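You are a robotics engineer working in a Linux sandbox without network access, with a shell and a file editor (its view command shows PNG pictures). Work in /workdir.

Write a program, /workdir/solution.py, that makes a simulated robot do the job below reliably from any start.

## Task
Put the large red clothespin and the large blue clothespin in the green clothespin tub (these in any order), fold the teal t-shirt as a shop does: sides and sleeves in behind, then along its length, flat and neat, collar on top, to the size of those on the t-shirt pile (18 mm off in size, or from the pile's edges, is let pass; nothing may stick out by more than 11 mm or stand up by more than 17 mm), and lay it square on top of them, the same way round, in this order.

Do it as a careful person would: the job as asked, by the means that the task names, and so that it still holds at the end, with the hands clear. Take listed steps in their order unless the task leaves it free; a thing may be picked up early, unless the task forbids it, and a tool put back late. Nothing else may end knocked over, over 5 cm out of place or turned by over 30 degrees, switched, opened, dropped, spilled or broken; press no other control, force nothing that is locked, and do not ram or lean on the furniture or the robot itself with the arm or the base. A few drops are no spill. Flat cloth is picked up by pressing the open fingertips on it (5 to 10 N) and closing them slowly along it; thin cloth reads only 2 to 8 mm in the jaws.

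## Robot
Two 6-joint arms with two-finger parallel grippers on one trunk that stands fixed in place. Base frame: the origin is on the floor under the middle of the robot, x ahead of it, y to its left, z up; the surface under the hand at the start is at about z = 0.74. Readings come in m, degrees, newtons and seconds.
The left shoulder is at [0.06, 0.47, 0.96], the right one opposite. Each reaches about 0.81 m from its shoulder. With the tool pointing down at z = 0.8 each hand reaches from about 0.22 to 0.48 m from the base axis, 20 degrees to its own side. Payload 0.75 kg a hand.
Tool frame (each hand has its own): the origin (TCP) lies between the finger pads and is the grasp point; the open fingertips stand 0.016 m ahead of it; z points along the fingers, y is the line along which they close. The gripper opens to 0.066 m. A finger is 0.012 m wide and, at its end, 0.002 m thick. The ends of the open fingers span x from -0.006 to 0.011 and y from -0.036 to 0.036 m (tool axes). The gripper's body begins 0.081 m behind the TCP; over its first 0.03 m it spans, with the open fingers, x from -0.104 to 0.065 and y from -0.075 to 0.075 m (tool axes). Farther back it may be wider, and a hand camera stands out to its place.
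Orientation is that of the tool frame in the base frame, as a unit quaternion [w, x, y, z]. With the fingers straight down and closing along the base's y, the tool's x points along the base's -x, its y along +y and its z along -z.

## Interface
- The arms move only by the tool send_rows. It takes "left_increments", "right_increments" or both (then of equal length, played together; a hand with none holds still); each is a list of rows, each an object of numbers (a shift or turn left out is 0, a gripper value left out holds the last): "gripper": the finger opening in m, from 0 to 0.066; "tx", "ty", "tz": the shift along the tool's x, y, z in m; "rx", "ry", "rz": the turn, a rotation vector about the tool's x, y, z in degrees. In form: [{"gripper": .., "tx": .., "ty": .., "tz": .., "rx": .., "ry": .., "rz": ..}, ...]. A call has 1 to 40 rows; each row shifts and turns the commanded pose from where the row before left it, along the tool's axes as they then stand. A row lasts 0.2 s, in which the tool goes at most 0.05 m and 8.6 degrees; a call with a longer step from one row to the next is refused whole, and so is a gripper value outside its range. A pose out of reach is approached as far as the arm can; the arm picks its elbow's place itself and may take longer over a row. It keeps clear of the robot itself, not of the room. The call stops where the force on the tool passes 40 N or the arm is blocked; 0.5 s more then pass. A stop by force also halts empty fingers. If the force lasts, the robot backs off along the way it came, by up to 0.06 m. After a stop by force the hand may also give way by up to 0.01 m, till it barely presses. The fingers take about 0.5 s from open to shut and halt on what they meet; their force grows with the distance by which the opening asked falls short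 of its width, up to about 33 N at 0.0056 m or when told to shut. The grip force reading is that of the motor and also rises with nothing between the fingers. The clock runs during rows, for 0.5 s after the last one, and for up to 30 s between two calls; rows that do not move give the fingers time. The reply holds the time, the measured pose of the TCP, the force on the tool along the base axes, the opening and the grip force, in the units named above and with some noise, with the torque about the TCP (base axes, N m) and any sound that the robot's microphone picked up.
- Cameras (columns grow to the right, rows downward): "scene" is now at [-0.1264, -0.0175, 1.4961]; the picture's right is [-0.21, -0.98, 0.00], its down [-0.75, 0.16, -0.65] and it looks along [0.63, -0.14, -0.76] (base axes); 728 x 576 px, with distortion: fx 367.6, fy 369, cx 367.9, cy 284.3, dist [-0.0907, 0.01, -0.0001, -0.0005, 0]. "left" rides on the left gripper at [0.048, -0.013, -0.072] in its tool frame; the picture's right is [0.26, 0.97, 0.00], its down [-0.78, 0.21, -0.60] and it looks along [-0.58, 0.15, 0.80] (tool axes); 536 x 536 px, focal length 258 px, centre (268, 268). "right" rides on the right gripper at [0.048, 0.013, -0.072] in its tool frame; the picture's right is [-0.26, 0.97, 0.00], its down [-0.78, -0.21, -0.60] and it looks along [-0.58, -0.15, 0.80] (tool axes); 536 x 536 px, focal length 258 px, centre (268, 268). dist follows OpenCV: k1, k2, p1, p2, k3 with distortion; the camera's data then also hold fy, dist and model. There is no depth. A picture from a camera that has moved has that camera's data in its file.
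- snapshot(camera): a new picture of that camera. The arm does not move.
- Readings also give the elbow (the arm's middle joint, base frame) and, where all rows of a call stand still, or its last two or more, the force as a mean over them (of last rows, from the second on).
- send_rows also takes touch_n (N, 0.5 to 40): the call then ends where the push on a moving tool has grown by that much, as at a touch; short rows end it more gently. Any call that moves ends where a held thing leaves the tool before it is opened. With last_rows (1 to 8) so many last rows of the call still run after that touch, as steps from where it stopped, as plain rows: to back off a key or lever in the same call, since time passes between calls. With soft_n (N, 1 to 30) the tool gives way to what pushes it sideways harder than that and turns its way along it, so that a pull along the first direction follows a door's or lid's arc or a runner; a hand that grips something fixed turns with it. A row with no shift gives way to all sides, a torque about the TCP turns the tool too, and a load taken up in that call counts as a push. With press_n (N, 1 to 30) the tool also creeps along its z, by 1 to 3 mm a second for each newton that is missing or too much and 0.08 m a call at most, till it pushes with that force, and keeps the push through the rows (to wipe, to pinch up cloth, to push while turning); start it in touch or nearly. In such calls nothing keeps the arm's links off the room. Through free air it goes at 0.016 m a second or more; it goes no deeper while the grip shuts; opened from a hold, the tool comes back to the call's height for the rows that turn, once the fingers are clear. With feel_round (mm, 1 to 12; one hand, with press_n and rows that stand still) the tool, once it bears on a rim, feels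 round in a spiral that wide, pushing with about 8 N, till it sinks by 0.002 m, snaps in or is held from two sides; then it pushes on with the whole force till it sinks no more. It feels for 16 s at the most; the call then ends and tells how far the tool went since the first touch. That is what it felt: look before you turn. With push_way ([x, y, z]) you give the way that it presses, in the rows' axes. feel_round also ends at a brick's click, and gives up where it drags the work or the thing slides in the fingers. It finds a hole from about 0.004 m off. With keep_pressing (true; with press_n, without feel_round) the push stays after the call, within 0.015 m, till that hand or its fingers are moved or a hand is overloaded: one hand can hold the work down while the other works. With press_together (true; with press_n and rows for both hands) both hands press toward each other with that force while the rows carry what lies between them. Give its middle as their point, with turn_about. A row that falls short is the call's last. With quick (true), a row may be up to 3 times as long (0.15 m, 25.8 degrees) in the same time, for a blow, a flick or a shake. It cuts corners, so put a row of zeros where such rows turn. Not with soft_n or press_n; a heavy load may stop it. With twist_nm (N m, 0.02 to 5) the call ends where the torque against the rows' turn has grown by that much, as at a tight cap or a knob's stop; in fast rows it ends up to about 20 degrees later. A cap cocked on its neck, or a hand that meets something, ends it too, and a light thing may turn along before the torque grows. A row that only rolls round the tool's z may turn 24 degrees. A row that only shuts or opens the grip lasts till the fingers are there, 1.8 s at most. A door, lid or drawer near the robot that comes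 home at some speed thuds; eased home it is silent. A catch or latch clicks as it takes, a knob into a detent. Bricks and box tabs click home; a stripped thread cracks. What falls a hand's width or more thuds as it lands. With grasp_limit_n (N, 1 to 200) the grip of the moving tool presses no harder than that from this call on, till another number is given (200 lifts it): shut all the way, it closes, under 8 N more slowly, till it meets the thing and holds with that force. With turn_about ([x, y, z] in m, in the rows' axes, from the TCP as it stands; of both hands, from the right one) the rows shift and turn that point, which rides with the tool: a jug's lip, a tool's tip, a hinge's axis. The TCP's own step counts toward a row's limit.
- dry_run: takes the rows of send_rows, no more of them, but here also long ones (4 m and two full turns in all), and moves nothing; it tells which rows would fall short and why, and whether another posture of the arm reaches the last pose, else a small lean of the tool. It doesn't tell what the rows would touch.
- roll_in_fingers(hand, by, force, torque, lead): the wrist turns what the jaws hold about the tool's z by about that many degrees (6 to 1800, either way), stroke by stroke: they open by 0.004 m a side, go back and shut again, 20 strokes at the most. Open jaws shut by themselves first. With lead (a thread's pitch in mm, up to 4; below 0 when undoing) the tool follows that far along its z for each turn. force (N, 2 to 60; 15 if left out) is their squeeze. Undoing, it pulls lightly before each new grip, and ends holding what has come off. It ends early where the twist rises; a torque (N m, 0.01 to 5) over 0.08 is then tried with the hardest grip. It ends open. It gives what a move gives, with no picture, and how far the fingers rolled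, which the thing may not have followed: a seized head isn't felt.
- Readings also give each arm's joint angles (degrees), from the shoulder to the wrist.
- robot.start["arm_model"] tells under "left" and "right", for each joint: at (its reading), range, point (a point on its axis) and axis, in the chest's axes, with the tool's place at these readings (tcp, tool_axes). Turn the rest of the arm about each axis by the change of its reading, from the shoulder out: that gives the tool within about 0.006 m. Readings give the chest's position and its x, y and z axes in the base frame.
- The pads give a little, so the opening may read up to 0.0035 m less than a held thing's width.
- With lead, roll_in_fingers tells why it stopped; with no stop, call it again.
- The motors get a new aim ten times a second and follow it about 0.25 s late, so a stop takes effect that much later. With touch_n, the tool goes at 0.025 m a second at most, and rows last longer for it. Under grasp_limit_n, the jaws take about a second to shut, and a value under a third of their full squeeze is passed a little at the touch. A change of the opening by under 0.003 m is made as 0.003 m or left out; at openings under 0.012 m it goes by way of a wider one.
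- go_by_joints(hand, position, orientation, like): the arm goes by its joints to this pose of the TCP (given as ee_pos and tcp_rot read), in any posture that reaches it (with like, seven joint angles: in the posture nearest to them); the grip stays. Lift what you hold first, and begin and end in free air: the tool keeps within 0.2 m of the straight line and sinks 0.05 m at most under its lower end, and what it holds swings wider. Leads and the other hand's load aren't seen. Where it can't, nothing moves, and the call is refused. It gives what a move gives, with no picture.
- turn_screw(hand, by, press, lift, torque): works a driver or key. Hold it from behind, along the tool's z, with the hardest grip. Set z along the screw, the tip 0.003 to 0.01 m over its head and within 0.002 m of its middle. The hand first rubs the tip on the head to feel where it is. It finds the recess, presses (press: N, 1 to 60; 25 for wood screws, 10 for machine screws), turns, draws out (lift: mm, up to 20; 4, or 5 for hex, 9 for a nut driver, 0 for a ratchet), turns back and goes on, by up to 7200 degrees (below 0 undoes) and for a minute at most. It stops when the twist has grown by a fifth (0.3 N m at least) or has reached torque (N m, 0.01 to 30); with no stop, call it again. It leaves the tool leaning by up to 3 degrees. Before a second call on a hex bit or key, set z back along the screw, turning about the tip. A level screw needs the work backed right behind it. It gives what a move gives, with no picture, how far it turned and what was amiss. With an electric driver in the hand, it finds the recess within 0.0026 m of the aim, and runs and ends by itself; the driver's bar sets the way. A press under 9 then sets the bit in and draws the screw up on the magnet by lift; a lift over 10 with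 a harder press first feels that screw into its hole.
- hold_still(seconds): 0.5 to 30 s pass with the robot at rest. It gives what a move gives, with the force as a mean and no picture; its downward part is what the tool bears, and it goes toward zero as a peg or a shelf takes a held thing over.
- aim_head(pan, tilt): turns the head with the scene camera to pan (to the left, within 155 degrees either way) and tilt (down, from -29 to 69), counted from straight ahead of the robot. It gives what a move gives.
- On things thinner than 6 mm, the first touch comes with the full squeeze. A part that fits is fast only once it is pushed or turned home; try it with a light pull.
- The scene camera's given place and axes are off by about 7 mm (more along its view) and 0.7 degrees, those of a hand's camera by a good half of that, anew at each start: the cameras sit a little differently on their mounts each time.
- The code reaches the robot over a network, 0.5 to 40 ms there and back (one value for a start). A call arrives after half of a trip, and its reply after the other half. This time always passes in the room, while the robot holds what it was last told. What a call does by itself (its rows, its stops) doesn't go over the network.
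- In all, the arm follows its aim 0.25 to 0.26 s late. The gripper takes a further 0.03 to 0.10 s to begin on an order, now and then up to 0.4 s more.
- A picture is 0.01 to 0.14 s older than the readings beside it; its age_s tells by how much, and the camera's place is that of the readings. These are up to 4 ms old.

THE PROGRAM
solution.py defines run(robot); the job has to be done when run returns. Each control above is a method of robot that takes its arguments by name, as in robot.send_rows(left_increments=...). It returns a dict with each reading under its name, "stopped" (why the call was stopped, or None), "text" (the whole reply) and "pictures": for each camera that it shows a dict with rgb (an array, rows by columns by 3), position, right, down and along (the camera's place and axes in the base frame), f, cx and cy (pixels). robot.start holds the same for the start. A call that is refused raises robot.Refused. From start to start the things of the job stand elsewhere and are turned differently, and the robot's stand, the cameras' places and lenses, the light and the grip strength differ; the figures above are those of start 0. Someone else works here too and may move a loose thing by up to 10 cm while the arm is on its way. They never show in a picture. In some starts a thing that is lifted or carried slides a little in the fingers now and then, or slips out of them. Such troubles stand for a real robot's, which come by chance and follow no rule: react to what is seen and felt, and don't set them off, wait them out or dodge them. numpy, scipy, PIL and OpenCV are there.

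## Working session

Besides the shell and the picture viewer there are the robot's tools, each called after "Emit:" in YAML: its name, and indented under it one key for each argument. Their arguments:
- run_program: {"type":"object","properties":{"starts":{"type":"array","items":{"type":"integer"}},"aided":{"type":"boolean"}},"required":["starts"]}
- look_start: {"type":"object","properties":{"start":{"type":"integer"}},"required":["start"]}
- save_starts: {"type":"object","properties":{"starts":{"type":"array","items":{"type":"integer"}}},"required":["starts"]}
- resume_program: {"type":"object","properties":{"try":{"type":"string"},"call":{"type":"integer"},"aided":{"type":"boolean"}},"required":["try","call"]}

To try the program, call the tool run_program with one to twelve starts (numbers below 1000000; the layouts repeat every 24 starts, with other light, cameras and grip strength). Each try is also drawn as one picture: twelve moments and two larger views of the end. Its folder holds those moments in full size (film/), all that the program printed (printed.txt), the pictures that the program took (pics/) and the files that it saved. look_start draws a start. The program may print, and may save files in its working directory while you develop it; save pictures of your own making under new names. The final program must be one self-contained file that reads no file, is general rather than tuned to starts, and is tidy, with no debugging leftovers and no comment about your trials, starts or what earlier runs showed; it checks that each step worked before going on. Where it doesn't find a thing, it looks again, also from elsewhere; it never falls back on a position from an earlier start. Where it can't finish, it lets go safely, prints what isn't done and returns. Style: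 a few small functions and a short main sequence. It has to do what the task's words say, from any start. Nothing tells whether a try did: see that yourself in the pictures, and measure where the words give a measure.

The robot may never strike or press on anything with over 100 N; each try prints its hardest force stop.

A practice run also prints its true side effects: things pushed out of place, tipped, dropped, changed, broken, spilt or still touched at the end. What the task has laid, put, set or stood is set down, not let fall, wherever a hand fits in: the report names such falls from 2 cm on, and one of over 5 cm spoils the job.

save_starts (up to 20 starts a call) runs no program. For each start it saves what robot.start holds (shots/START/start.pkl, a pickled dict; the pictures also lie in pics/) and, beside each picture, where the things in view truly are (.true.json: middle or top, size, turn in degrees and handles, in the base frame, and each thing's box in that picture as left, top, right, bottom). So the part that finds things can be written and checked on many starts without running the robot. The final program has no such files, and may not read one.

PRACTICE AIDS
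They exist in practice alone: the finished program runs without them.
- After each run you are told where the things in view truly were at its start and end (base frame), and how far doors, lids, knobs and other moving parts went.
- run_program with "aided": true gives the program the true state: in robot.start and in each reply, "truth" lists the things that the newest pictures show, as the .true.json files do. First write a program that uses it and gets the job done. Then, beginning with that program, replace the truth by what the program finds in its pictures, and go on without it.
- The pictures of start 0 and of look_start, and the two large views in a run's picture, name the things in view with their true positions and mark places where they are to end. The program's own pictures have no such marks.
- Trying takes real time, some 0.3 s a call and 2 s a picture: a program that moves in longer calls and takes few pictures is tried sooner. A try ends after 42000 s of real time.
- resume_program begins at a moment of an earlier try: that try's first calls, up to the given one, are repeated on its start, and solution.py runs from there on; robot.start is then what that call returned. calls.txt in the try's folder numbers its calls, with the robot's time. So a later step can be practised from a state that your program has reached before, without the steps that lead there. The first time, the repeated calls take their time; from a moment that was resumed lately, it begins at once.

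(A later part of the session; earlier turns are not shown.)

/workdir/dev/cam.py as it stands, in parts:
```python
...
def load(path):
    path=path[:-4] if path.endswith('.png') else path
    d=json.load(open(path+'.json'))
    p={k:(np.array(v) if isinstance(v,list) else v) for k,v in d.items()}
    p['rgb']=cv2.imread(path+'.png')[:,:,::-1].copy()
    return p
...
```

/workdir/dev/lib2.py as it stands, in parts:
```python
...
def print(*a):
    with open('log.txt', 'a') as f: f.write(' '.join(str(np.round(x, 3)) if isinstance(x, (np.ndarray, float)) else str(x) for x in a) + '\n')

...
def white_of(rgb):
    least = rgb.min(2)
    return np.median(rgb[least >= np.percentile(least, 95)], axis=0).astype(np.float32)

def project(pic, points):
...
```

```bash
cd /workdir && for s in 0 1 4 5 10 12 13 14 15 16 17 23; do echo "== $s"; grep -E "^(pile|push)" runs/013_start$s/log.txt | cut -c1-200; done; python3 dev/view.py 013 0,1,4,5,10,13,17,23 p0,p1,p2 0.15 0.8 -0.75 0.05 0.003 0.78; COLS=6 python3 dev/view.py 013 0,1,4,5,10,13,17,23 p0,p1,p2 0.15 0.8 -0.75 0.05 0.003 0.78
```

```text
== 0
pile [ 0.443 -0.434  0.   ] 17.613 0.144 0.044
push -0.008 0.179 -0.22 -0.005
pile [ 0.428 -0.348  0.   ] -15.945 0.229 0.209
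push 0.014 -0.088 0.586 -0.06
pile [ 0.436 -0.414  0.   ] 14.036 0.233 0.187
== 1
pile [ 0.507 -0.439  0.   ] 42.274 0.11 0.047
push -0.027 0.211 -0.651 -0.011
pile [ 0.347 -0.339  0.   ] -10.008 0.233 0.209
push 0.131 -0.146 0.912 -0.06
pile [ 0.405 -0.513  0.   ] 27.672 0.236 0.193
== 4
pile [ 0.369 -0.45   0.   ] -40.426 0.138 0.266
push -0.029 0.196 0.793 0.049
pile [ 0.528 -0.267  0.   ] -18.435 0.144 0.205
push -0.049 -0.239 -0.384 0.035
pile [ 0.502 -0.309  0.   ] -37.304 0.131 0.251
== 5
pile [ 0.466 -0.42   0.   ] 13.878 0.202 0.059
push -0.039 0.169 -0.155 0.017
pile [ 0.426 -0.338  0.   ] 1.998 0.235 0.199
push 0.028 -0.087 0.207 -0.054
pile [ 0.455 -0.384  0.   ] 14.365 0.236 0.128
== 10
pile [ 0.375 -0.453  0.   ] 23.552 0.237 0.19
push 0.073 0.182 -0.324 -0.057
pile [ 0.382 -0.274  0.   ] 10.305 0.233 0.209
push -0.059 -0.17 0.231 0.026
pile [ 0.378 -0.43   0.   ] 20.63 0.238 0.192
== 12
pile [ 0.393 -0.456  0.   ] 11.821 0.235 0.197
push 0.036 0.192 -0.119 -0.025
pile [ 0.351 -0.258  0.   ] 18.083 0.23 0.21
push -0.01 -0.201 -0.109 0.01
pile [ 0.397 -0.426  0.   ] 18.886 0.234 0.191
== 13
pile [ 0.403 -0.347  0.   ] -28.072 0.228 0.206
push -0.02 0.086 0.577 0.06
pile [ 0.421 -0.261  0.   ] -3.434 0.228 0.205
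push 0.006 -0.088 -0.43 0.032
pile [ 0.397 -0.322  0.   ] -34.287 0.231 0.205
== 14
pile [ 0.438 -0.371  0.   ] 30.964 0.236 0.169
push -0.002 0.118 -0.453 -0.029
pile [ 0.393 -0.269  0.   ] 7.595 0.228 0.208
push 0.008 -0.112 0.408 -0.037
pile [ 0.425 -0.36   0.   ] 29.198 0.23 0.212
== 15
pile [ 0.401 -0.482  0.   ] 20.993 0.242 0.201
push 0.049 0.217 -0.279 -0.035
pile [ 0.363 -0.271  0.   ] 13.671 0.237 0.216
push -0.026 -0.212 0.128 0.009
pile [ 0.39  -0.483  0.   ] 14.647 0.243 0.204
== 16
pile [ 0.371 -0.53   0.   ] 11.31 0.215 0.194
push 0.067 0.263 -0.11 -0.031
pile [ 0.373 -0.264  0.   ] 8.746 0.224 0.205
push -0.048 -0.261 0.045 0.018
pile [ 0.38  -0.522  0.   ] 17.622 0.232 0.194
== 17
pile [ 0.393 -0.477  0.   ] -41.444 0.135 0.267
push -0.063 0.214 0.811 0.06
pile [ 0.574 -0.275  0.   ] -41.186 0.147 0.204
push -0.003 -0.271 -0.005 0.001
pile [ 0.523 -0.345  0.   ] -20.854 0.173 0.208
== 23
pile [ 0.433 -0.407  0.   ] 14.995 0.135 0.041
push -0.008 0.15 -0.174 -0.004
pile [ 0.465 -0.375  0.   ] -1.397 0.234 0.19
push -0.035 -0.028 0.286 0.054
pile [ 0.465 -0.377  0.   ] 5.44 0.237 0.18
```

View /tmp/m.png

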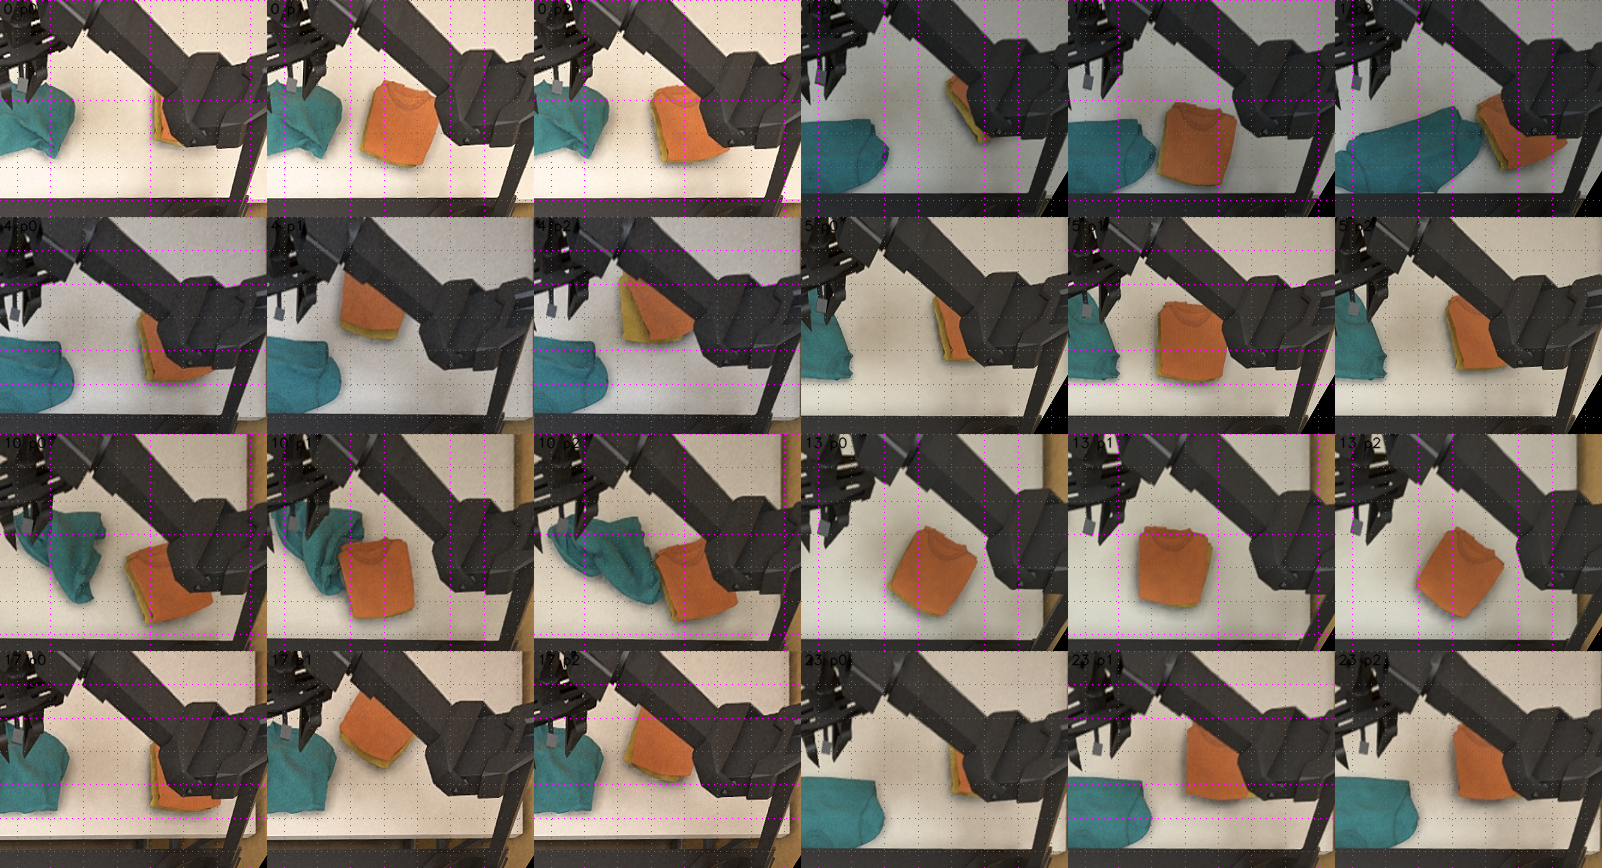

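```bash
cd /workdir && for s in 0 17 5 14; do grep -E "snap scene (flat|s1|s2|pack|s1hang|s2hang|mhang) " runs/013_start$s/log.txt | cut -c1-220; done; COLS=4 python3 dev/view.py 013 17,0 @s1hang,s1,@s2hang,s2,@mhang,pack,@s2r,@ml 0.2 0.76 -0.28 0.34 0.0014
```

```text
#35 snap scene flat own=[[0.682, -0.149, 0.752], [0.692, 0.171, 0.751], [0.357, 0.226, 0.741], [0.351, -0.139, 0.741]] neck=[0.227, 0.016, 0.742] open=0.92 top=0.77 {}
#46 snap scene s1hang own=[[0.718, 0.257, 0.868], [0.637, 0.269, 1.083], [0.635, -0.116, 0.996], [0.708, -0.096, 0.759]] neck=[0.661, -0.183, 1.023] open=0.21 top=1.143 {}
#50 snap scene s1 own=[[0.554, 0.285, 0.755], [0.29, 0.274, 0.742], [0.41, -0.108, 0.741], [0.681, -0.072, 0.743]] neck=[0.418, -0.181, 0.742] open=0.81 top=0.767 {}
#58 snap scene s2hang own=[[0.461, 0.288, 0.768], [0.292, 0.274, 0.742], [0.412, -0.104, 0.741], [0.677, -0.037, 0.743]] neck=[0.429, -0.173, 0.742] open=0.75 top=0.827 {}
#62 snap scene s2 own=[[0.447, 0.29, 0.747], [0.293, 0.274, 0.742], [0.412, -0.1, 0.743], [0.664, 0.009, 0.743]] neck=[0.437, -0.161, 0.742] open=0.69 top=0.772 {}
#70 snap scene mhang own=[[0.504, 0.074, 0.811], [0.521, -0.103, 0.787], [0.592, -0.093, 0.854], [0.593, 0.115, 0.866]] neck=[0.649, -0.04, 0.787] open=0.21 top=1.035 {}
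#74 snap scene pack own=[[0.443, 0.115, 0.742], [0.485, -0.113, 0.742], [0.481, -0.09, 0.76], [0.469, 0.129, 0.745]] neck=[0.572, -0.027, 0.742] open=0.38 top=0.793 {}
#35 snap scene flat own=[[0.688, -0.153, 0.746], [0.691, 0.179, 0.752], [0.317, 0.274, 0.751], [0.318, -0.245, 0.744]] neck=[0.245, 0.015, 0.704] open=0.96 top=0.761 {}
#46 snap scene s1hang own=[[0.711, 0.253, 0.845], [0.645, 0.251, 1.086], [0.622, -0.131, 1.008], [0.706, -0.111, 0.754]] neck=[0.636, -0.181, 1.014] open=0.21 top=1.142 {}
#50 snap scene s1 own=[[0.568, 0.276, 0.756], [0.285, 0.26, 0.742], [0.381, -0.104, 0.741], [0.681, -0.095, 0.742]] neck=[0.416, -0.193, 0.742] open=0.83 top=0.768 {}
#58 snap scene s2hang own=[[0.406, 0.258, 0.869], [0.279, 0.259, 0.741], [0.383, -0.101, 0.741], [0.452, -0.114, 0.778]] neck=[0.375, -0.191, 0.805] open=0.35 top=0.923 {}
#62 snap scene s2 own=[[0.527, 0.263, 0.742], [0.28, 0.26, 0.741], [0.384, -0.1, 0.741], [0.529, -0.054, 0.741]] neck=[0.426, -0.184, 0.742] open=0.64 top=0.769 {}
#70 snap scene mhang own=[[0.609, 0.148, 0.833], [0.557, -0.136, 0.806], [0.596, -0.083, 0.847], [0.591, 0.098, 0.819]] neck=[0.634, -0.029, 0.742] open=0.16 top=1.028 {}
#74 snap scene pack own=[[0.502, 0.17, 0.746], [0.487, -0.114, 0.742], [0.502, -0.087, 0.75], [0.507, 0.113, 0.742]] neck=[0.603, -0.026, 0.744] open=0.43 top=0.783 {}
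#35 snap scene flat own=[[0.688, -0.145, 0.748], [0.683, 0.182, 0.756], [0.34, 0.19, 0.741], [0.35, -0.17, 0.741]] neck=[0.223, 0.014, 0.742] open=0.94 top=0.769 {}
#46 snap scene s1hang own=[[0.688, -0.145, 0.748], [0.686, 0.185, 0.751], [0.341, 0.191, 0.741], [0.35, -0.17, 0.741]] neck=[0.223, 0.014, 0.742] open=0.94 top=0.769 {}
#50 snap scene s1 own=[[0.688, -0.145, 0.748], [0.686, 0.185, 0.751], [0.341, 0.191, 0.741], [0.35, -0.171, 0.741]] neck=[0.223, 0.014, 0.742] open=0.94 top=0.767 {}
#58 snap scene s2hang own=[[0.424, -0.148, 0.749], [0.431, 0.178, 0.751], [0.336, 0.225, 0.765], [0.305, -0.173, 0.761]] neck=[0.237, 0.016, 0.742] open=0.4 top=0.903 {}
#62 snap scene s2 own=[[0.429, -0.158, 0.743], [0.439, 0.18, 0.742], [0.357, 0.223, 0.741], [0.322, -0.17, 0.741]] neck=[0.231, 0.016, 0.742] open=0.46 top=0.766 {}
#70 snap scene mhang own=[[0.63, 0.024, 0.742], [0.533, 0.076, 0.744], [0.598, -0.01, 0.779], [0.618, -0.004, 0.743]] neck=[0.613, -0.098, 1.004] open=0.11 top=1.022 {}
#74 snap scene pack own=[[0.629, 0.053, 0.742], [0.504, 0.065, 0.742], [0.55, -0.003, 0.742], [0.609, 0.0, 0.741]] neck=[0.352, -0.103, 0.746] open=0.34 top=0.798 {}
#35 snap scene flat own=[[0.682, -0.154, 0.757], [0.692, 0.175, 0.752], [0.331, 0.183, 0.746], [0.348, -0.166, 0.741]] neck=[0.225, 0.002, 0.742] open=0.92 top=0.773 {}
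#46 snap scene s1hang own=[[0.682, -0.154, 0.757], [0.694, 0.177, 0.752], [0.332, 0.184, 0.746], [0.348, -0.166, 0.741]] neck=[0.226, 0.002, 0.742] open=0.92 top=0.773 {}
#50 snap scene s1 own=[[0.682, -0.154, 0.757], [0.694, 0.177, 0.752], [0.332, 0.184, 0.746], [0.347, -0.169, 0.741]] neck=[0.226, 0.002, 0.742] open=0.93 top=0.771 {}
#58 snap scene s2hang own=[[0.429, -0.138, 0.757], [0.419, 0.184, 0.752], [0.325, 0.196, 0.777], [0.308, -0.186, 0.763]] neck=[0.246, 0.004, 0.742] open=0.36 top=0.909 {}
#62 snap scene s2 own=[[0.431, -0.138, 0.748], [0.426, 0.193, 0.747], [0.332, 0.194, 0.749], [0.34, -0.184, 0.741]] neck=[0.245, 0.006, 0.742] open=0.44 top=0.77 {}
#70 snap scene mhang own=[[0.605, 0.105, 0.845], [0.598, 0.09, 0.859], [0.553, 0.02, 0.84], [0.635, 0.019, 0.75]] neck=[0.607, -0.102, 0.998] open=0.11 top=1.031 {}
#74 snap scene pack own=[[0.513, 0.097, 0.742], [0.479, 0.087, 0.749], [0.463, 0.016, 0.752], [0.611, -0.003, 0.742]] neck=[0.353, -0.106, 0.746] open=0.28 top=0.792 {}
```

View /tmp/m.png

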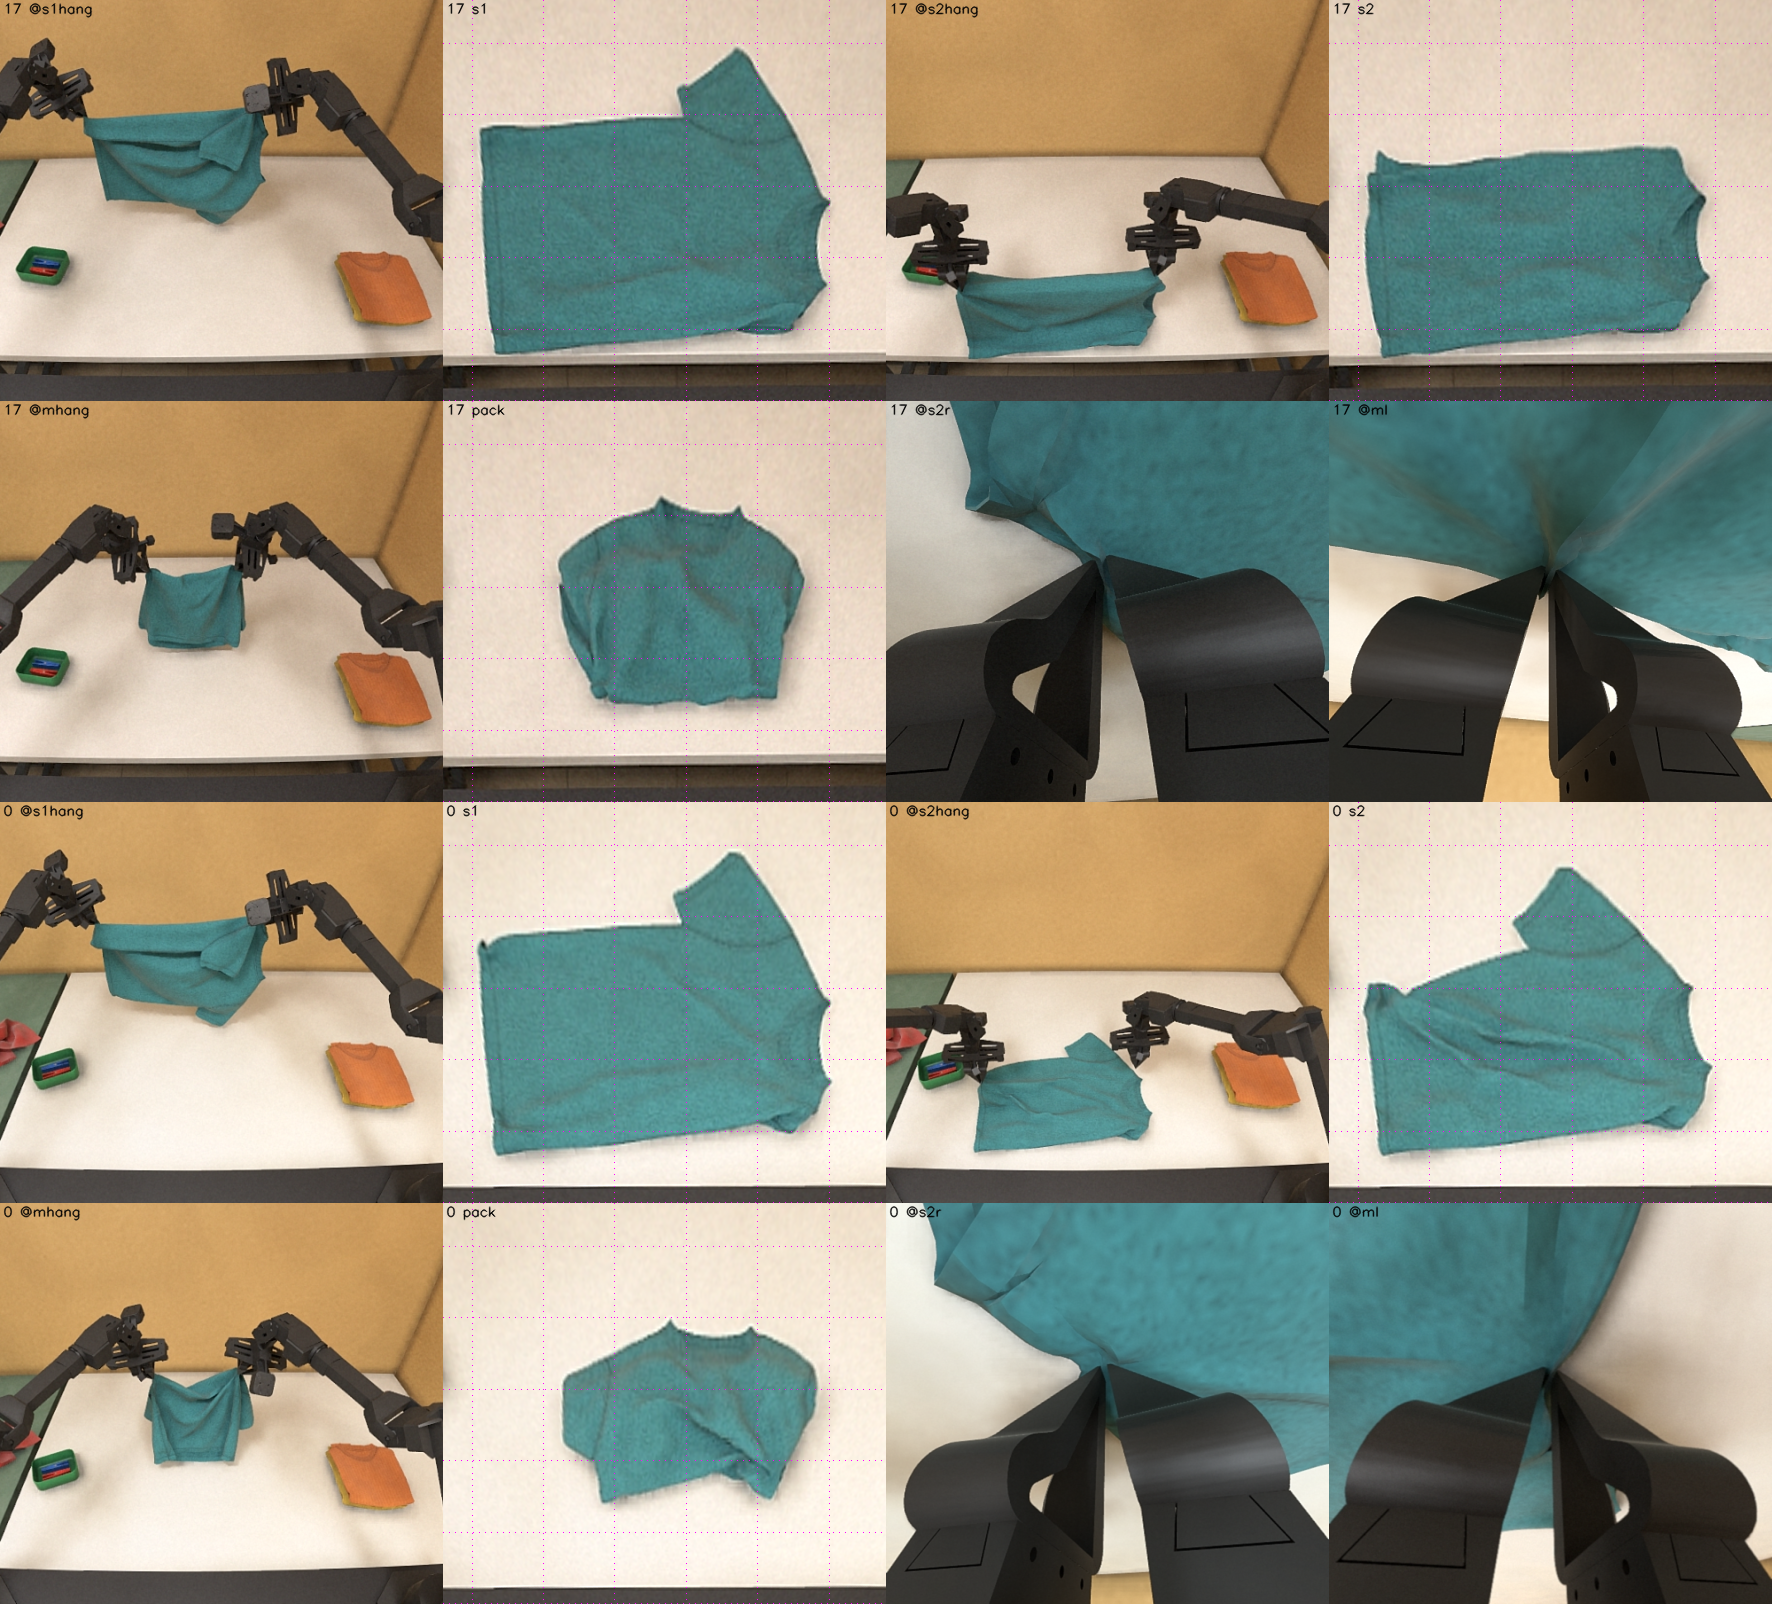

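```bash
cd /workdir && which gcc cc g++ clang tcc rustc go 2>/dev/null; python3 -c "import numba" 2>&1 | tail -1; ls runs/012_start0/ | head -40 | tr '\n' ' '; echo; ls runs | tr '\n' ' ' | cut -c1-900; grep -h variant runs/012_start*/log.txt | head -12
```

```text
ModuleNotFoundError: No module named 'numba'
calls.txt film film.png log.txt pics printed.txt solution.py tag_carry.npz tag_end.npz tag_endr.npz tag_flat.npz tag_grabr.npz tag_hang.npz tag_hangb.npz tag_heap.npz tag_hemhang.npz tag_laid.npz tag_lay1.npz tag_leftfold.npz tag_lefthalf.npz tag_lenfold.npz tag_lenhold.npz tag_over.npz tag_pile.npz tag_rightfold.npz tag_righthalf.npz tag_start.npz tag_stretch.npz 
002_start1 004_start0 005_start0 006_start0 007_start0 008_start0 009_start0 010_start0 010_start4 010_start5 011_start0 011_start10 011_start12 011_start15 011_start16 011_start23 011_start4 011_start5 012_start0 012_start1 012_start10 012_start12 012_start13 012_start14 012_start15 012_start16 012_start17 012_start23 012_start4 012_start5 013_start0 013_start1 013_start10 013_start12 013_start13 013_start14 013_start15 013_start16 013_start17 013_start23 013_start4 013_start5 
variant 0 0 0
variant 1 0 0
variant 1 1 0
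variant 2 1 0
variant 0 0 1
variant 1 0 1
variant 2 0 1
variant 0 1 1
variant 1 1 1
variant 2 1 1
variant 2 0 0
variant 0 1 0
```

```bash
cd /workdir && sed -n '/^def side/,$p' runs/012_start0/solution.py | cut -c1-230 | head -90; python3 dev/view.py 012 0,1,10,14,16,17 flat,lefthalf,leftfold,righthalf,rightfold,lenfold 0.17 0.78 -0.3 0.3 0.0021
```

```text
def side_fold(A, C, frame, h, V):
    o, ang, half, length = frame; s = SIDE[h]; u, v = unit(ang), unit(ang + 90) * s
    cuff = tip(C[(C - o) @ u > 0.2], unit(ang + s * 100), 0.015)
    vin = (cuff - o) @ v - 0.02; p = cuff - v * 0.004
    P = reach(h, at(p, 0.76), ang, toward=None)
    if np.hypot(*P[4:]) > 8: P = reach(h, at(p, 0.76), ang - s * 15, toward=ang - s * 15)
    sleeve = (P, -v * 0.016, p + v * (FOLD - vin - (p - o) @ v), (vin - 0.1) * 0.75)
    p = o + u * 0.025 + v * (half - 0.004); vin = half - 0.02
    hem = (reach(h, at(p, 0.76), ang), -v * 0.016, p + v * (FOLD - vin - (p - o) @ v), 0.04)
    if V == 2:
        g = OTHER[h]; p = o + u * 0.03 + v * (half - 0.010)
        turn_over(A, {h: sleeve, g: (reach(g, at(p, 0.76)), np.zeros(3), p + v * (FOLD - 2 * (half - 0.010) - 0.01), 0.045)}, tag=h + 'hold')
    else:
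        for k, m in enumerate((sleeve, hem) if V == 0 else (hem, sleeve)):
            turn_over(A, {h: m})
            if k == 0:
                park(A, [h]); A.snap(tag=h + 'half')
    park(A)
    return A.snap(tag=h + 'fold')

def length_fold(A, pic, L):
    C = cloth(pic, TABLE + 0.008)
    o, ang, half, length = strip_frame(C, 0.03, 0.33); print('strip', o, ang, half, length)
    u, v = unit(ang), unit(ang + 90)
    moves = {}
    for h, s in SIDE.items():
        if L == 0:
            p = o + u * 0.004 + v * s * (half - 0.022); uin = 0.024
            P, slide = reach(h, at(p, 0.76), ang + s * 90, 12, ang - s * 90), u * 0.018
        else:
            p = o + u * 0.016 + v * s * (half - 0.016); uin = 0.02
            P, slide = reach(h, at(p, 0.76), ang - s * 45, 25, ang - s * 45), np.zeros(3)
        q = p + slide + u * (2 * (length - 0.244) + 0.045 - 2 * uin)
        moves[h] = (P, slide, q, 0.15)
    turn_over(A, moves, 0.045, tag='lenhold', top=0.025)
    park(A)
    return A.snap(tag='lenfold')

def transfer(A, pic, pile, T):
    C = cloth(pic, TABLE + 0.015)
    o, ang, half, length = strip_frame(C, 0.03, 0.16); print('pack', o, ang, half, length)
    u = unit(ang); h = 'right'
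    if T == 0:
        pinch(A, {h: reach(h, at(o + u * 0.012, 0.76), ang + 90)}, 0.06, press=0.008, slide={h: u * 0.015}, tag='grab')
    else:
        P = landed(pose_at(at(o, 0), ang + 90, 48, ang), 0.06)
        low = rot(P).apply([[0, 0.03, 0.016], [0, -0.03, 0.016]]); low = low[np.argmin(low[:, 2])]
        P = shifted(P, -at(low, 0))
        A.play({h: shifted(P, UP * 0.08 - u * 0.025), h + '_grip': 0.06}, {h: shifted(P, -UP * 0.004 - u * 0.025), 'step': 0.02}, {h: shifted(P, -UP * 0.004 + u * 0.025), 'step': 0.015})
        A.snap(h, 'scoop')
        A.play({h: shifted(P, -UP * 0.016 + u * 0.008), h + '_grip': 0.0, 'rows': 4}); A.snap(h, 'grabr')
    p = A.cmd[h][:3].copy()
    A.play({h: pose_at(at(p + u * 0.05, 0.87), ang + 90, 10, ang), 'step': 0.03}, {h: reach(h, at(p + u * 0.06 - [0, 0.05, 0], 1.0), ang + 90), 'step': 0.03}, {h: reach(h, [0.42, -0.25, 1.06], ang + 60), 'step': 0.03})
    A.snap(tag='carry')
    c, yaw, L, W = pile; w = unit(yaw); near = c - w * L / 2
    A.play({h: reach(h, at(near + w * 0.17, 1.07), yaw - 90), 'step': 0.03}, {h: reach(h, at(near + w * 0.255, 1.045), yaw - 90), 'step': 0.03}, dict(rows=3))
    A.snap(tag='over')
    tilt = np.clip(np.degrees(np.arcsin(np.clip((near[0] - 0.24) / 0.2, 0, 1))), 0, 45 if T else 20)
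    A.play(*[{h: reach(h, at(near + w * d, z), yaw - 90, t, yaw), 'step': 0.02} for d, z, t in ((0.22, 0.99, 5), (0.12, 0.90, tilt / 2), (0.04, 0.835, tilt), (0.005, 0.81, tilt))])
    A.snap(tag='laid')
    A.play({h + '_grip': 0.04, h: A.cmd[h][:3] - w * 0.004}, {h: A.cmd[h][:3] - w * 0.035 + UP * 0.025, 'step': 0.02})
    A.play({h: A.cmd[h][:3] + UP * 0.08}, {h: pose_at([0.30, -0.10, 1.0], 0)})
    A.snap(tag='end')
    A.play({h: reach(h, at(c - w * 0.12, 1.02), yaw)}); A.snap(h, 'endr')

def run(robot):
    A = Arms(robot)
    T = {t['name']: t for t in robot.start['truth']}
    k = STARTS.index(LAYOUT[tuple(T['peg tub']['top'][:2])])
    V, L, TR = k % 3, k // 3 % 2, k // 6
    print('variant', V, L, TR)
    A.call('aim_head', pan=0, tilt=46)
    park(A)
    pic = A.snap(tag='start'); front = table_front(pic); print('front', front)
    A.play(dict(right=pose_at([0.30, -0.10, 1.0], 0))); pile = pile_of(A.snap(tag='pile')); print('pile', *pile)
    park(A, ['right'])
    clear_table(A, T); park(A, ['left'])
    open_by_sleeves(A)
    pic = open_by_hem(A, max(0.29, front + 0.03))
    C = cloth(pic); frame = strip_frame(C); print('frame', *frame)
    for h in HANDS:
        pic = side_fold(A, cloth(pic), frame, h, V)
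    pic = length_fold(A, pic, L)
    transfer(A, pic, pile, TR)
```

View /tmp/m.png

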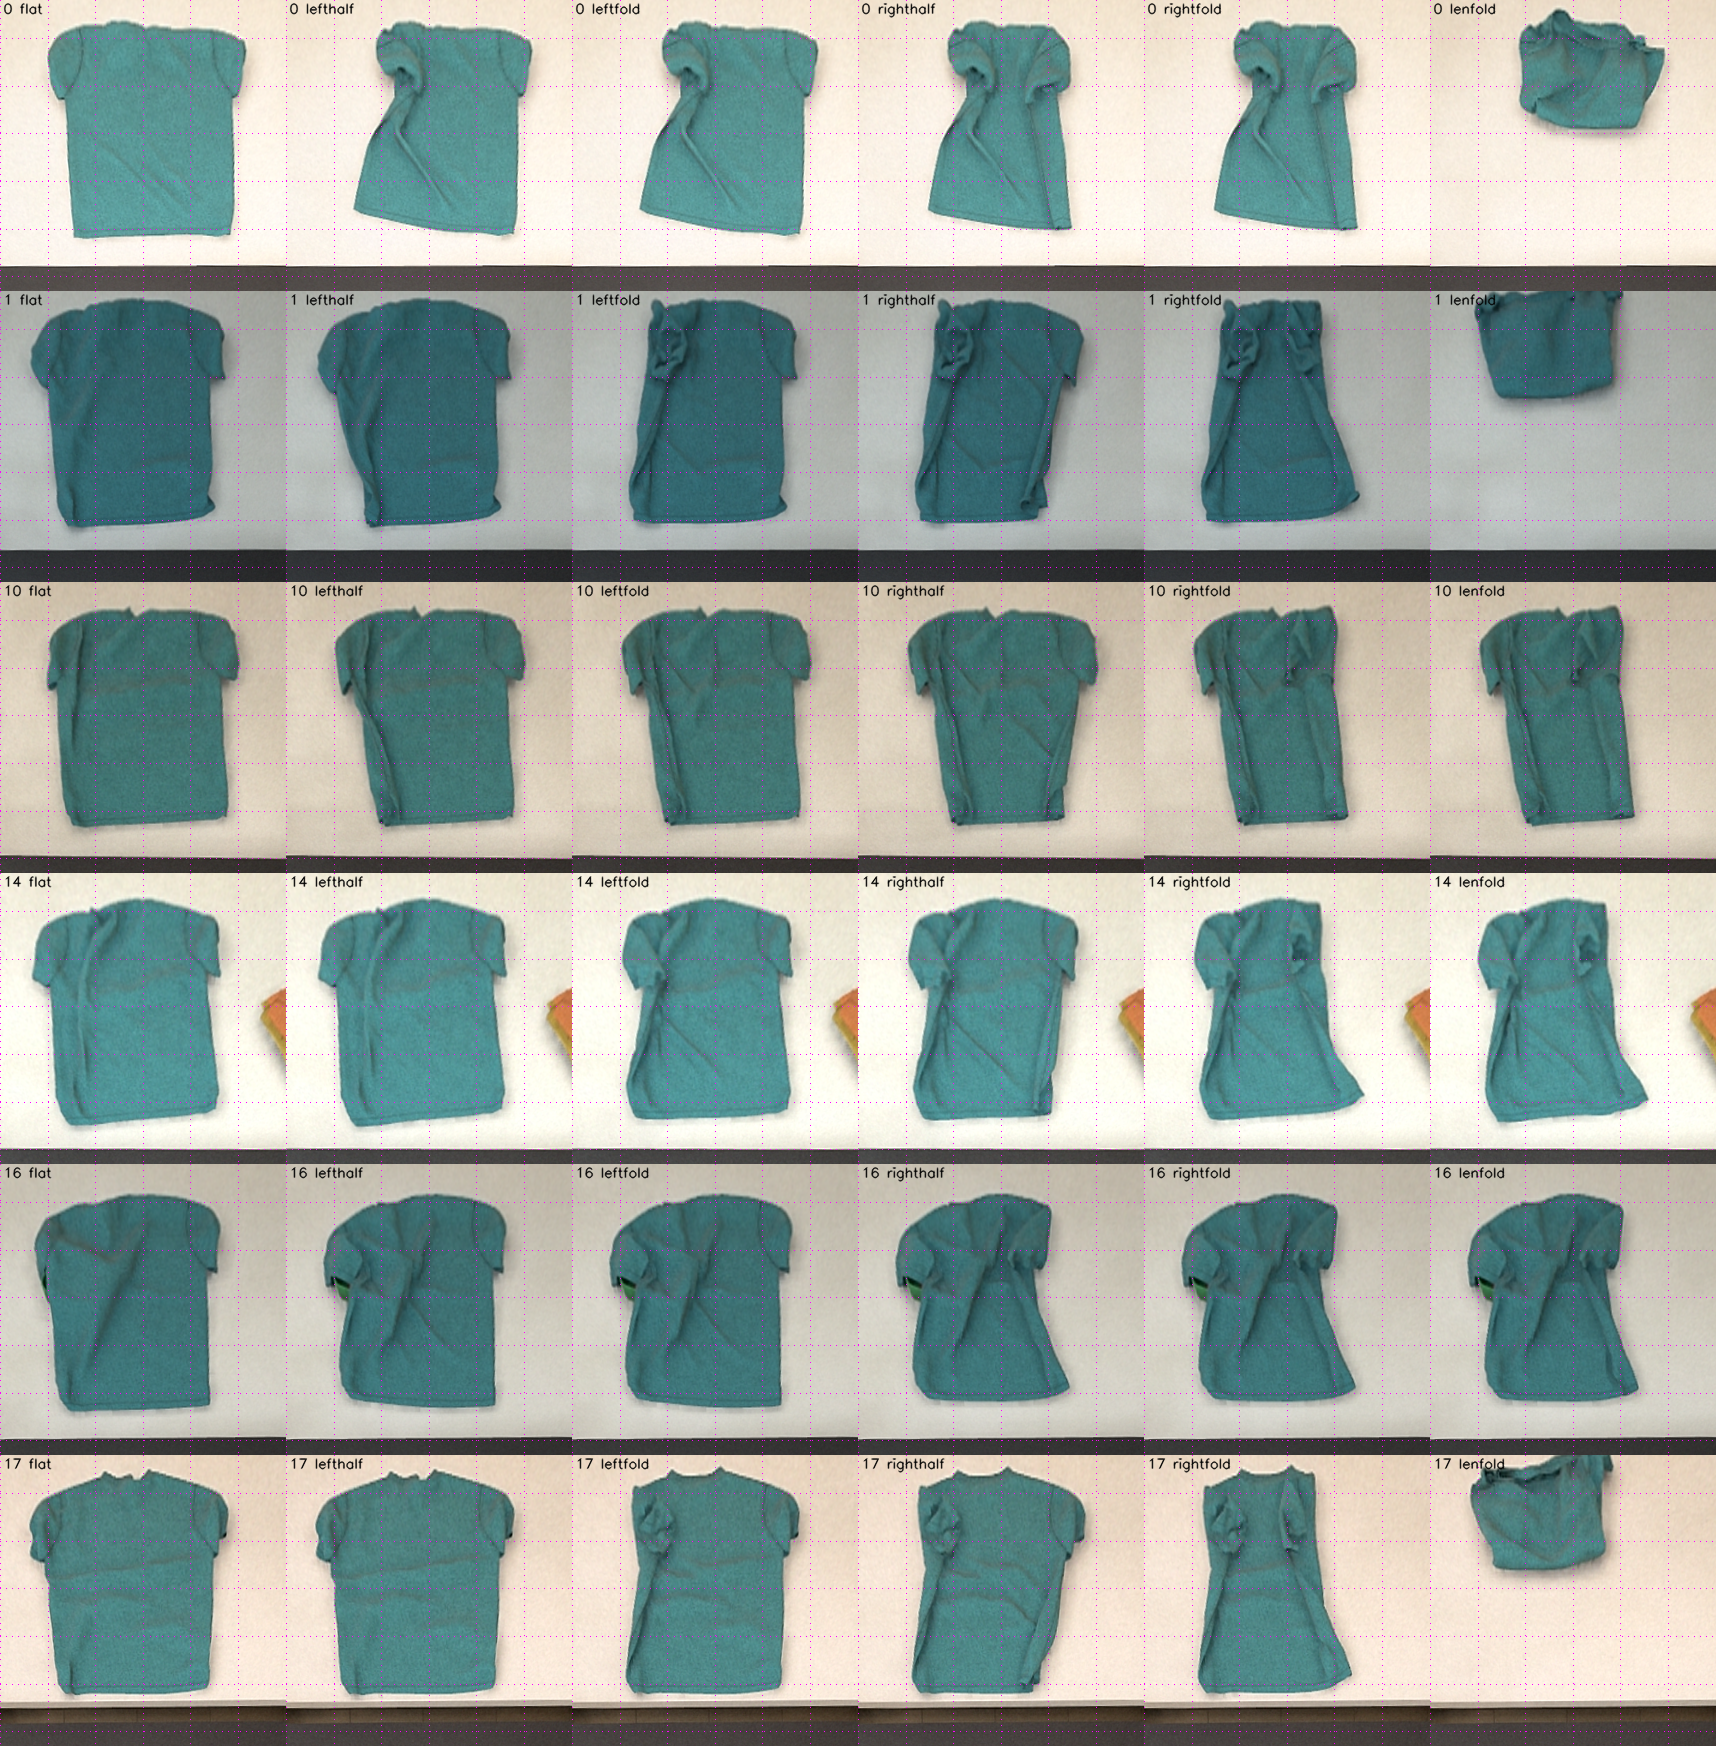

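```bash
cd /workdir && cat > /tmp/ft.py <<'E'
import sys,pickle; sys.path[:0]=['/workdir','/workdir/dev']
import numpy as np, cv2, solution as S
from scipy.spatial.transform import Rotation as Rot
ims=[]
for n in range(8):
    st=pickle.load(open(f'shots/{n}/start.pkl','rb'))
    for h in ('left','right'):
        p=st['pictures'][h]; R=Rot.from_quat(np.roll(st[h+'_tcp_rot'],-1)); o=np.array(st[h+'_ee_pos'])
        pts=o+R.apply([[x,y,0.016] for x in (-0.006,0.011) for y in (-0.033,0.033)])
        uv=S.project({k:np.array(v) if k!='model' else v for k,v in p.items() if k in('position','right','down','along','f','cx','cy','dist','fy')},pts)
        im=p['rgb'].copy()
        for q in uv: cv2.circle(im,(int(q[0]),int(q[1])),3,(255,0,0),-1)
        if n==0: print(h,uv.round(),R.inv().apply(np.array(p['position'])-o).round(4), p['f'], [k for k in p])
        ims.append(cv2.resize(im[130:430,100:440],None,fx=0.9,fy=0.9)[:,:,::-1])
cv2.imwrite('/tmp/m.png',np.vstack([np.hstack(ims[k:k+4]) for k in range(0,16,4)]))
E
python3 /tmp/ft.py; cp /tmp/m.png /tmp/m1.png; COLS=4 python3 dev/view.py 013 5,17 @hemprel,@hemprer,@s1prel,@s1prer 0.2 0.6 -0.2 0.2 0.0012
```

```text
left [[179. 229.]
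 [338. 264.]
 [182. 186.]
 [356. 230.]] [ 0.0483 -0.012  -0.0728] 258.0 ['position', 'right', 'down', 'along', 'f', 'cx', 'cy', 'age_s', 'rgb']
right [[197. 262.]
 [356. 227.]
 [178. 228.]
 [353. 184.]] [ 0.0473  0.0123 -0.0731] 258.0 ['position', 'right', 'down', 'along', 'f', 'cx', 'cy', 'age_s', 'rgb']
```

View /tmp/m1.png

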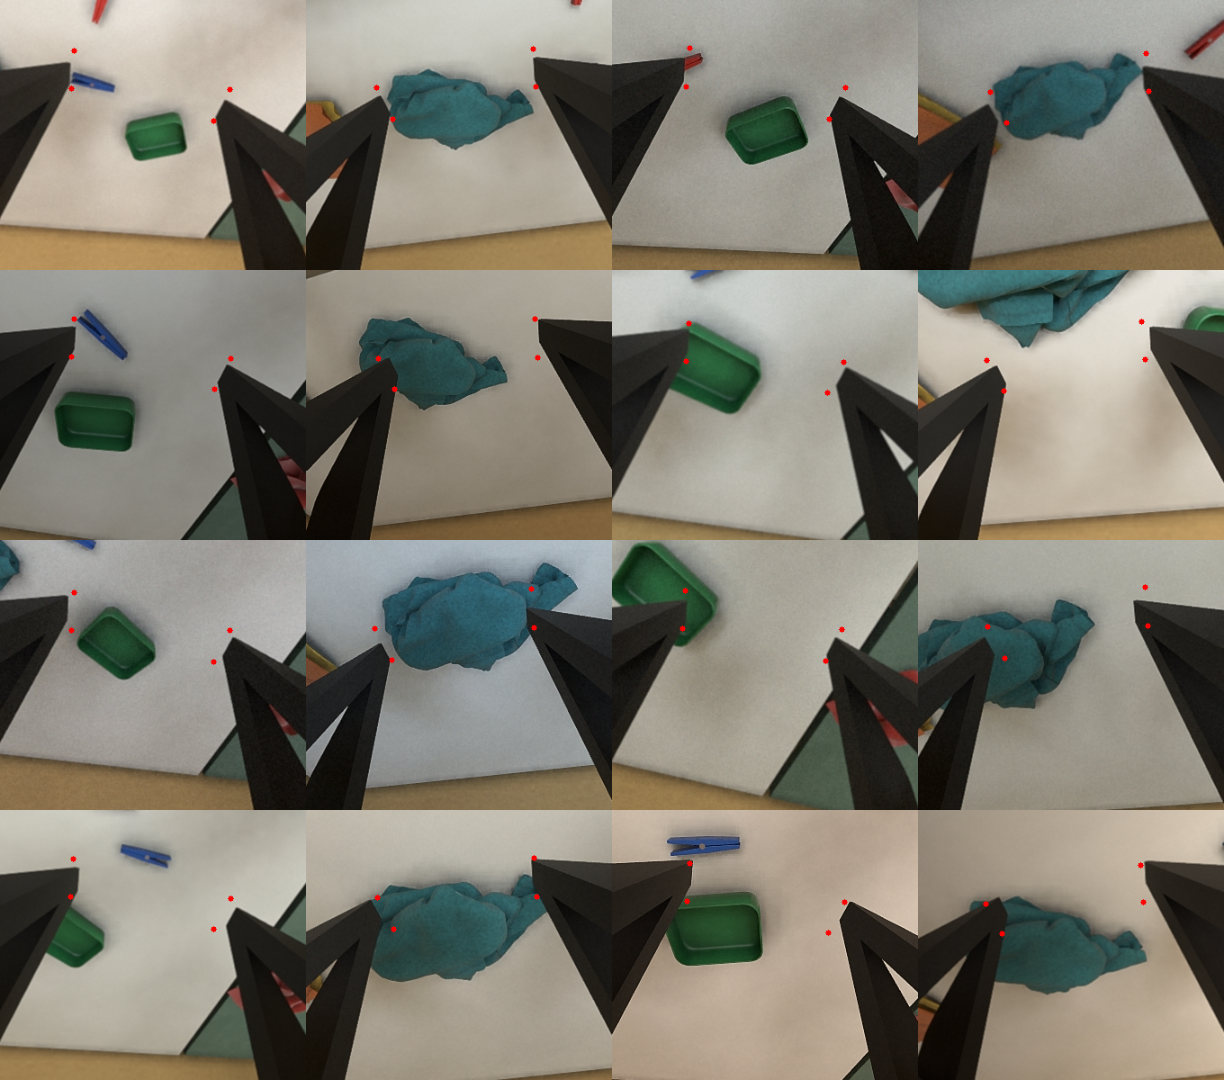

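View /tmp/m.png

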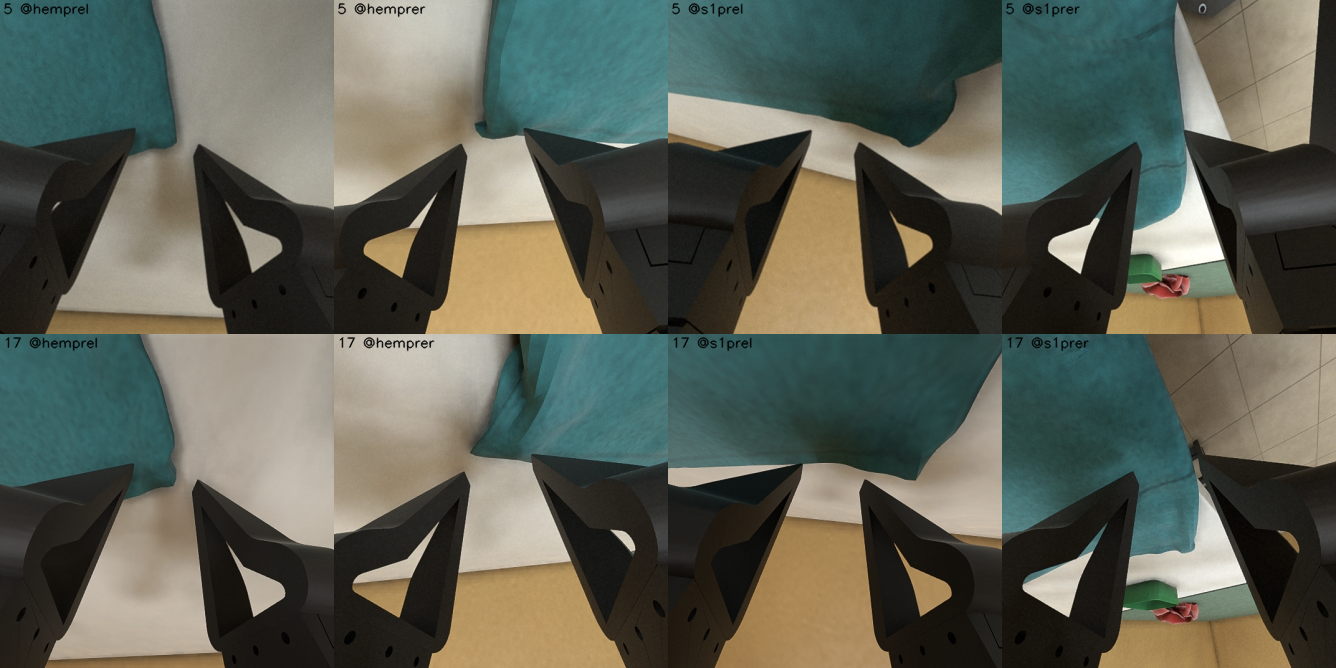

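```bash
cd /workdir && cat > /tmp/ft.py <<'E'
import sys,pickle; sys.path[:0]=['/workdir','/workdir/dev']
import numpy as np, cv2, solution as S
from scipy.spatial.transform import Rotation as Rot
def mount_error(pic, tcp, R, opening):
    rgb = cv2.GaussianBlur(pic['rgb'].astype(np.float32), (0, 0), 1.0) / S.white_of(pic['rgb'])
    dark = (rgb.max(2) < 0.36) & (np.ptp(rgb, axis=2) < 0.06)
    dark = cv2.morphologyEx(dark.astype(np.uint8), cv2.MORPH_OPEN, np.ones((3, 3)))
    n, lab = cv2.connectedComponents(dark)
    v, u = np.nonzero(np.isin(lab, lab[400][lab[400] > 0]))
    out=[]; A=[]; b=[]
    for side in (-1, 1):
        tip = tcp + R.apply([0.006, side * opening / 2, 0.016])
        q = S.project(pic, tip)
        k = np.hypot(u - q[0], v - q[1]) < 35
        score = -v[k] - side * 0.6 * u[k]
        best = score > score.max() - 1.5
        seen = np.array([u[k][best].mean(), v[k][best].mean()])
        depth = (tip - pic['position']) @ pic['along']
        A += [[-pic['f'], 0, q[0] - pic['cx']], [0, -pic['f'], q[1] - pic['cy']]]; b += list((seen - q) * depth)
        out.append(seen)
    e, res = np.linalg.lstsq(np.array(A), np.array(b), rcond=None)[:2]
    return e, np.sqrt(res) / 0.1, out
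if __name__=='__main__':
  E={'left':[], 'right':[]}
  for n in range(24):
    st=pickle.load(open(f'shots/{n}/start.pkl','rb')); line=[]
    for h in ('left','right'):
        p={k:np.array(v) for k,v in st['pictures'][h].items()}; R=Rot.from_quat(np.roll(st[h+'_tcp_rot'],-1)); o=np.array(st[h+'_ee_pos'])
        e,res,out=mount_error(p,o,R,st[h+'_grip_width']); E[h].append(e); line.append(f'{(e*1000).round(1)} res {res.round(1)}')
    print(n,*line)
  for h in E: print(np.mean(E[h],0)*1000,np.std(E[h],0)*1000)
E
python3 /tmp/ft.py
```

```text
0 [ 1.2 -1.3  2.8] res [0.2] [0.1 0.1 1.7] res [1.1]
1 [ 1.7 -0.6  3.7] res [1.1] [ 2.4 -2.2  3.7] res [0.5]
2 [-0.1  0.7  0.8] res [1.1] [-1.8  4.  -0. ] res [1.5]
3 [-1.1  0.5  6.5] res [0.6] [-2.5  1.   2.8] res [1.1]
4 [-0.2 -0.2 10.1] res [1.8] [ 0.7 -2.3 -2.7] res [0.8]
5 [ 0.3  0.3 -0.3] res [1.] [ 4.3 -0.8  0.1] res [0.1]
6 [-3.2 -0.9  4.7] res [1.1] [3.3 2.2 6.9] res [1.3]
7 [-2.4  3.7  6.5] res [1.9] [-2.7  6.6 -2.5] res [0.]
8 [-5.3 -1.2 -2.1] res [1.1] [-2.   6.2 -0.2] res [0.8]
9 [-1.9  0.7 -1.5] res [1.7] [ 1.6  2.5 -0.9] res [0.]
10 [-2.7 -0.2  1.5] res [1.7] [-2.8  2.2  1.7] res [1.2]
11 [-2.3  4.2 -2.4] res [1.8] [-0.3  0.  -0.2] res [2.5]
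12 [ 2.3 -0.9 -2.2] res [1.7] [4.6 2.1 7.8] res [1.3]
13 [-4.   5.4 11.1] res [13.7] [-2.7  0.5 10. ] res [0.4]
14 [-2.7 -0.5  4.1] res [1.5] [ 0.7  6.  -0.6] res [0.1]
15 [-0.7  2.  -3.7] res [0.9] [-0.9  0.1 -1. ] res [0.7]
16 [-1.7  3.9  5.6] res [0.9] [ 3.9  2.  11.1] res [0.]
17 [ 3.  -0.2  1.7] res [1.9] [-0.   4.1  7.6] res [0.6]
18 [-0.2 -2.   8.3] res [0.4] [-1.3 -0.8  8.5] res [1.5]
19 [4.9 0.1 6.7] res [1.2] [ 1.4 -3.   4.2] res [1.4]
20 [ 1.6  2.8 11. ] res [0.6] [-0.7  0.9  1.8] res [1.6]
21 [-0.  -1.2  8. ] res [0.1] [ 2.5 -1.4  6.5] res [1.5]
22 [0.9 3.9 7.4] res [0.2] [ 1.8 -2.3  8.8] res [0.6]
23 [0.5 1.8 0.4] res [1.2] [-0.3 -1.   1.3] res [0.8]
[-0.50436362  0.87225931  3.70792398] [2.3152076  2.04837336 4.39575928]
[0.39859811 1.11333527 3.19111052] [2.25693236 2.7116502  4.10426853]
```

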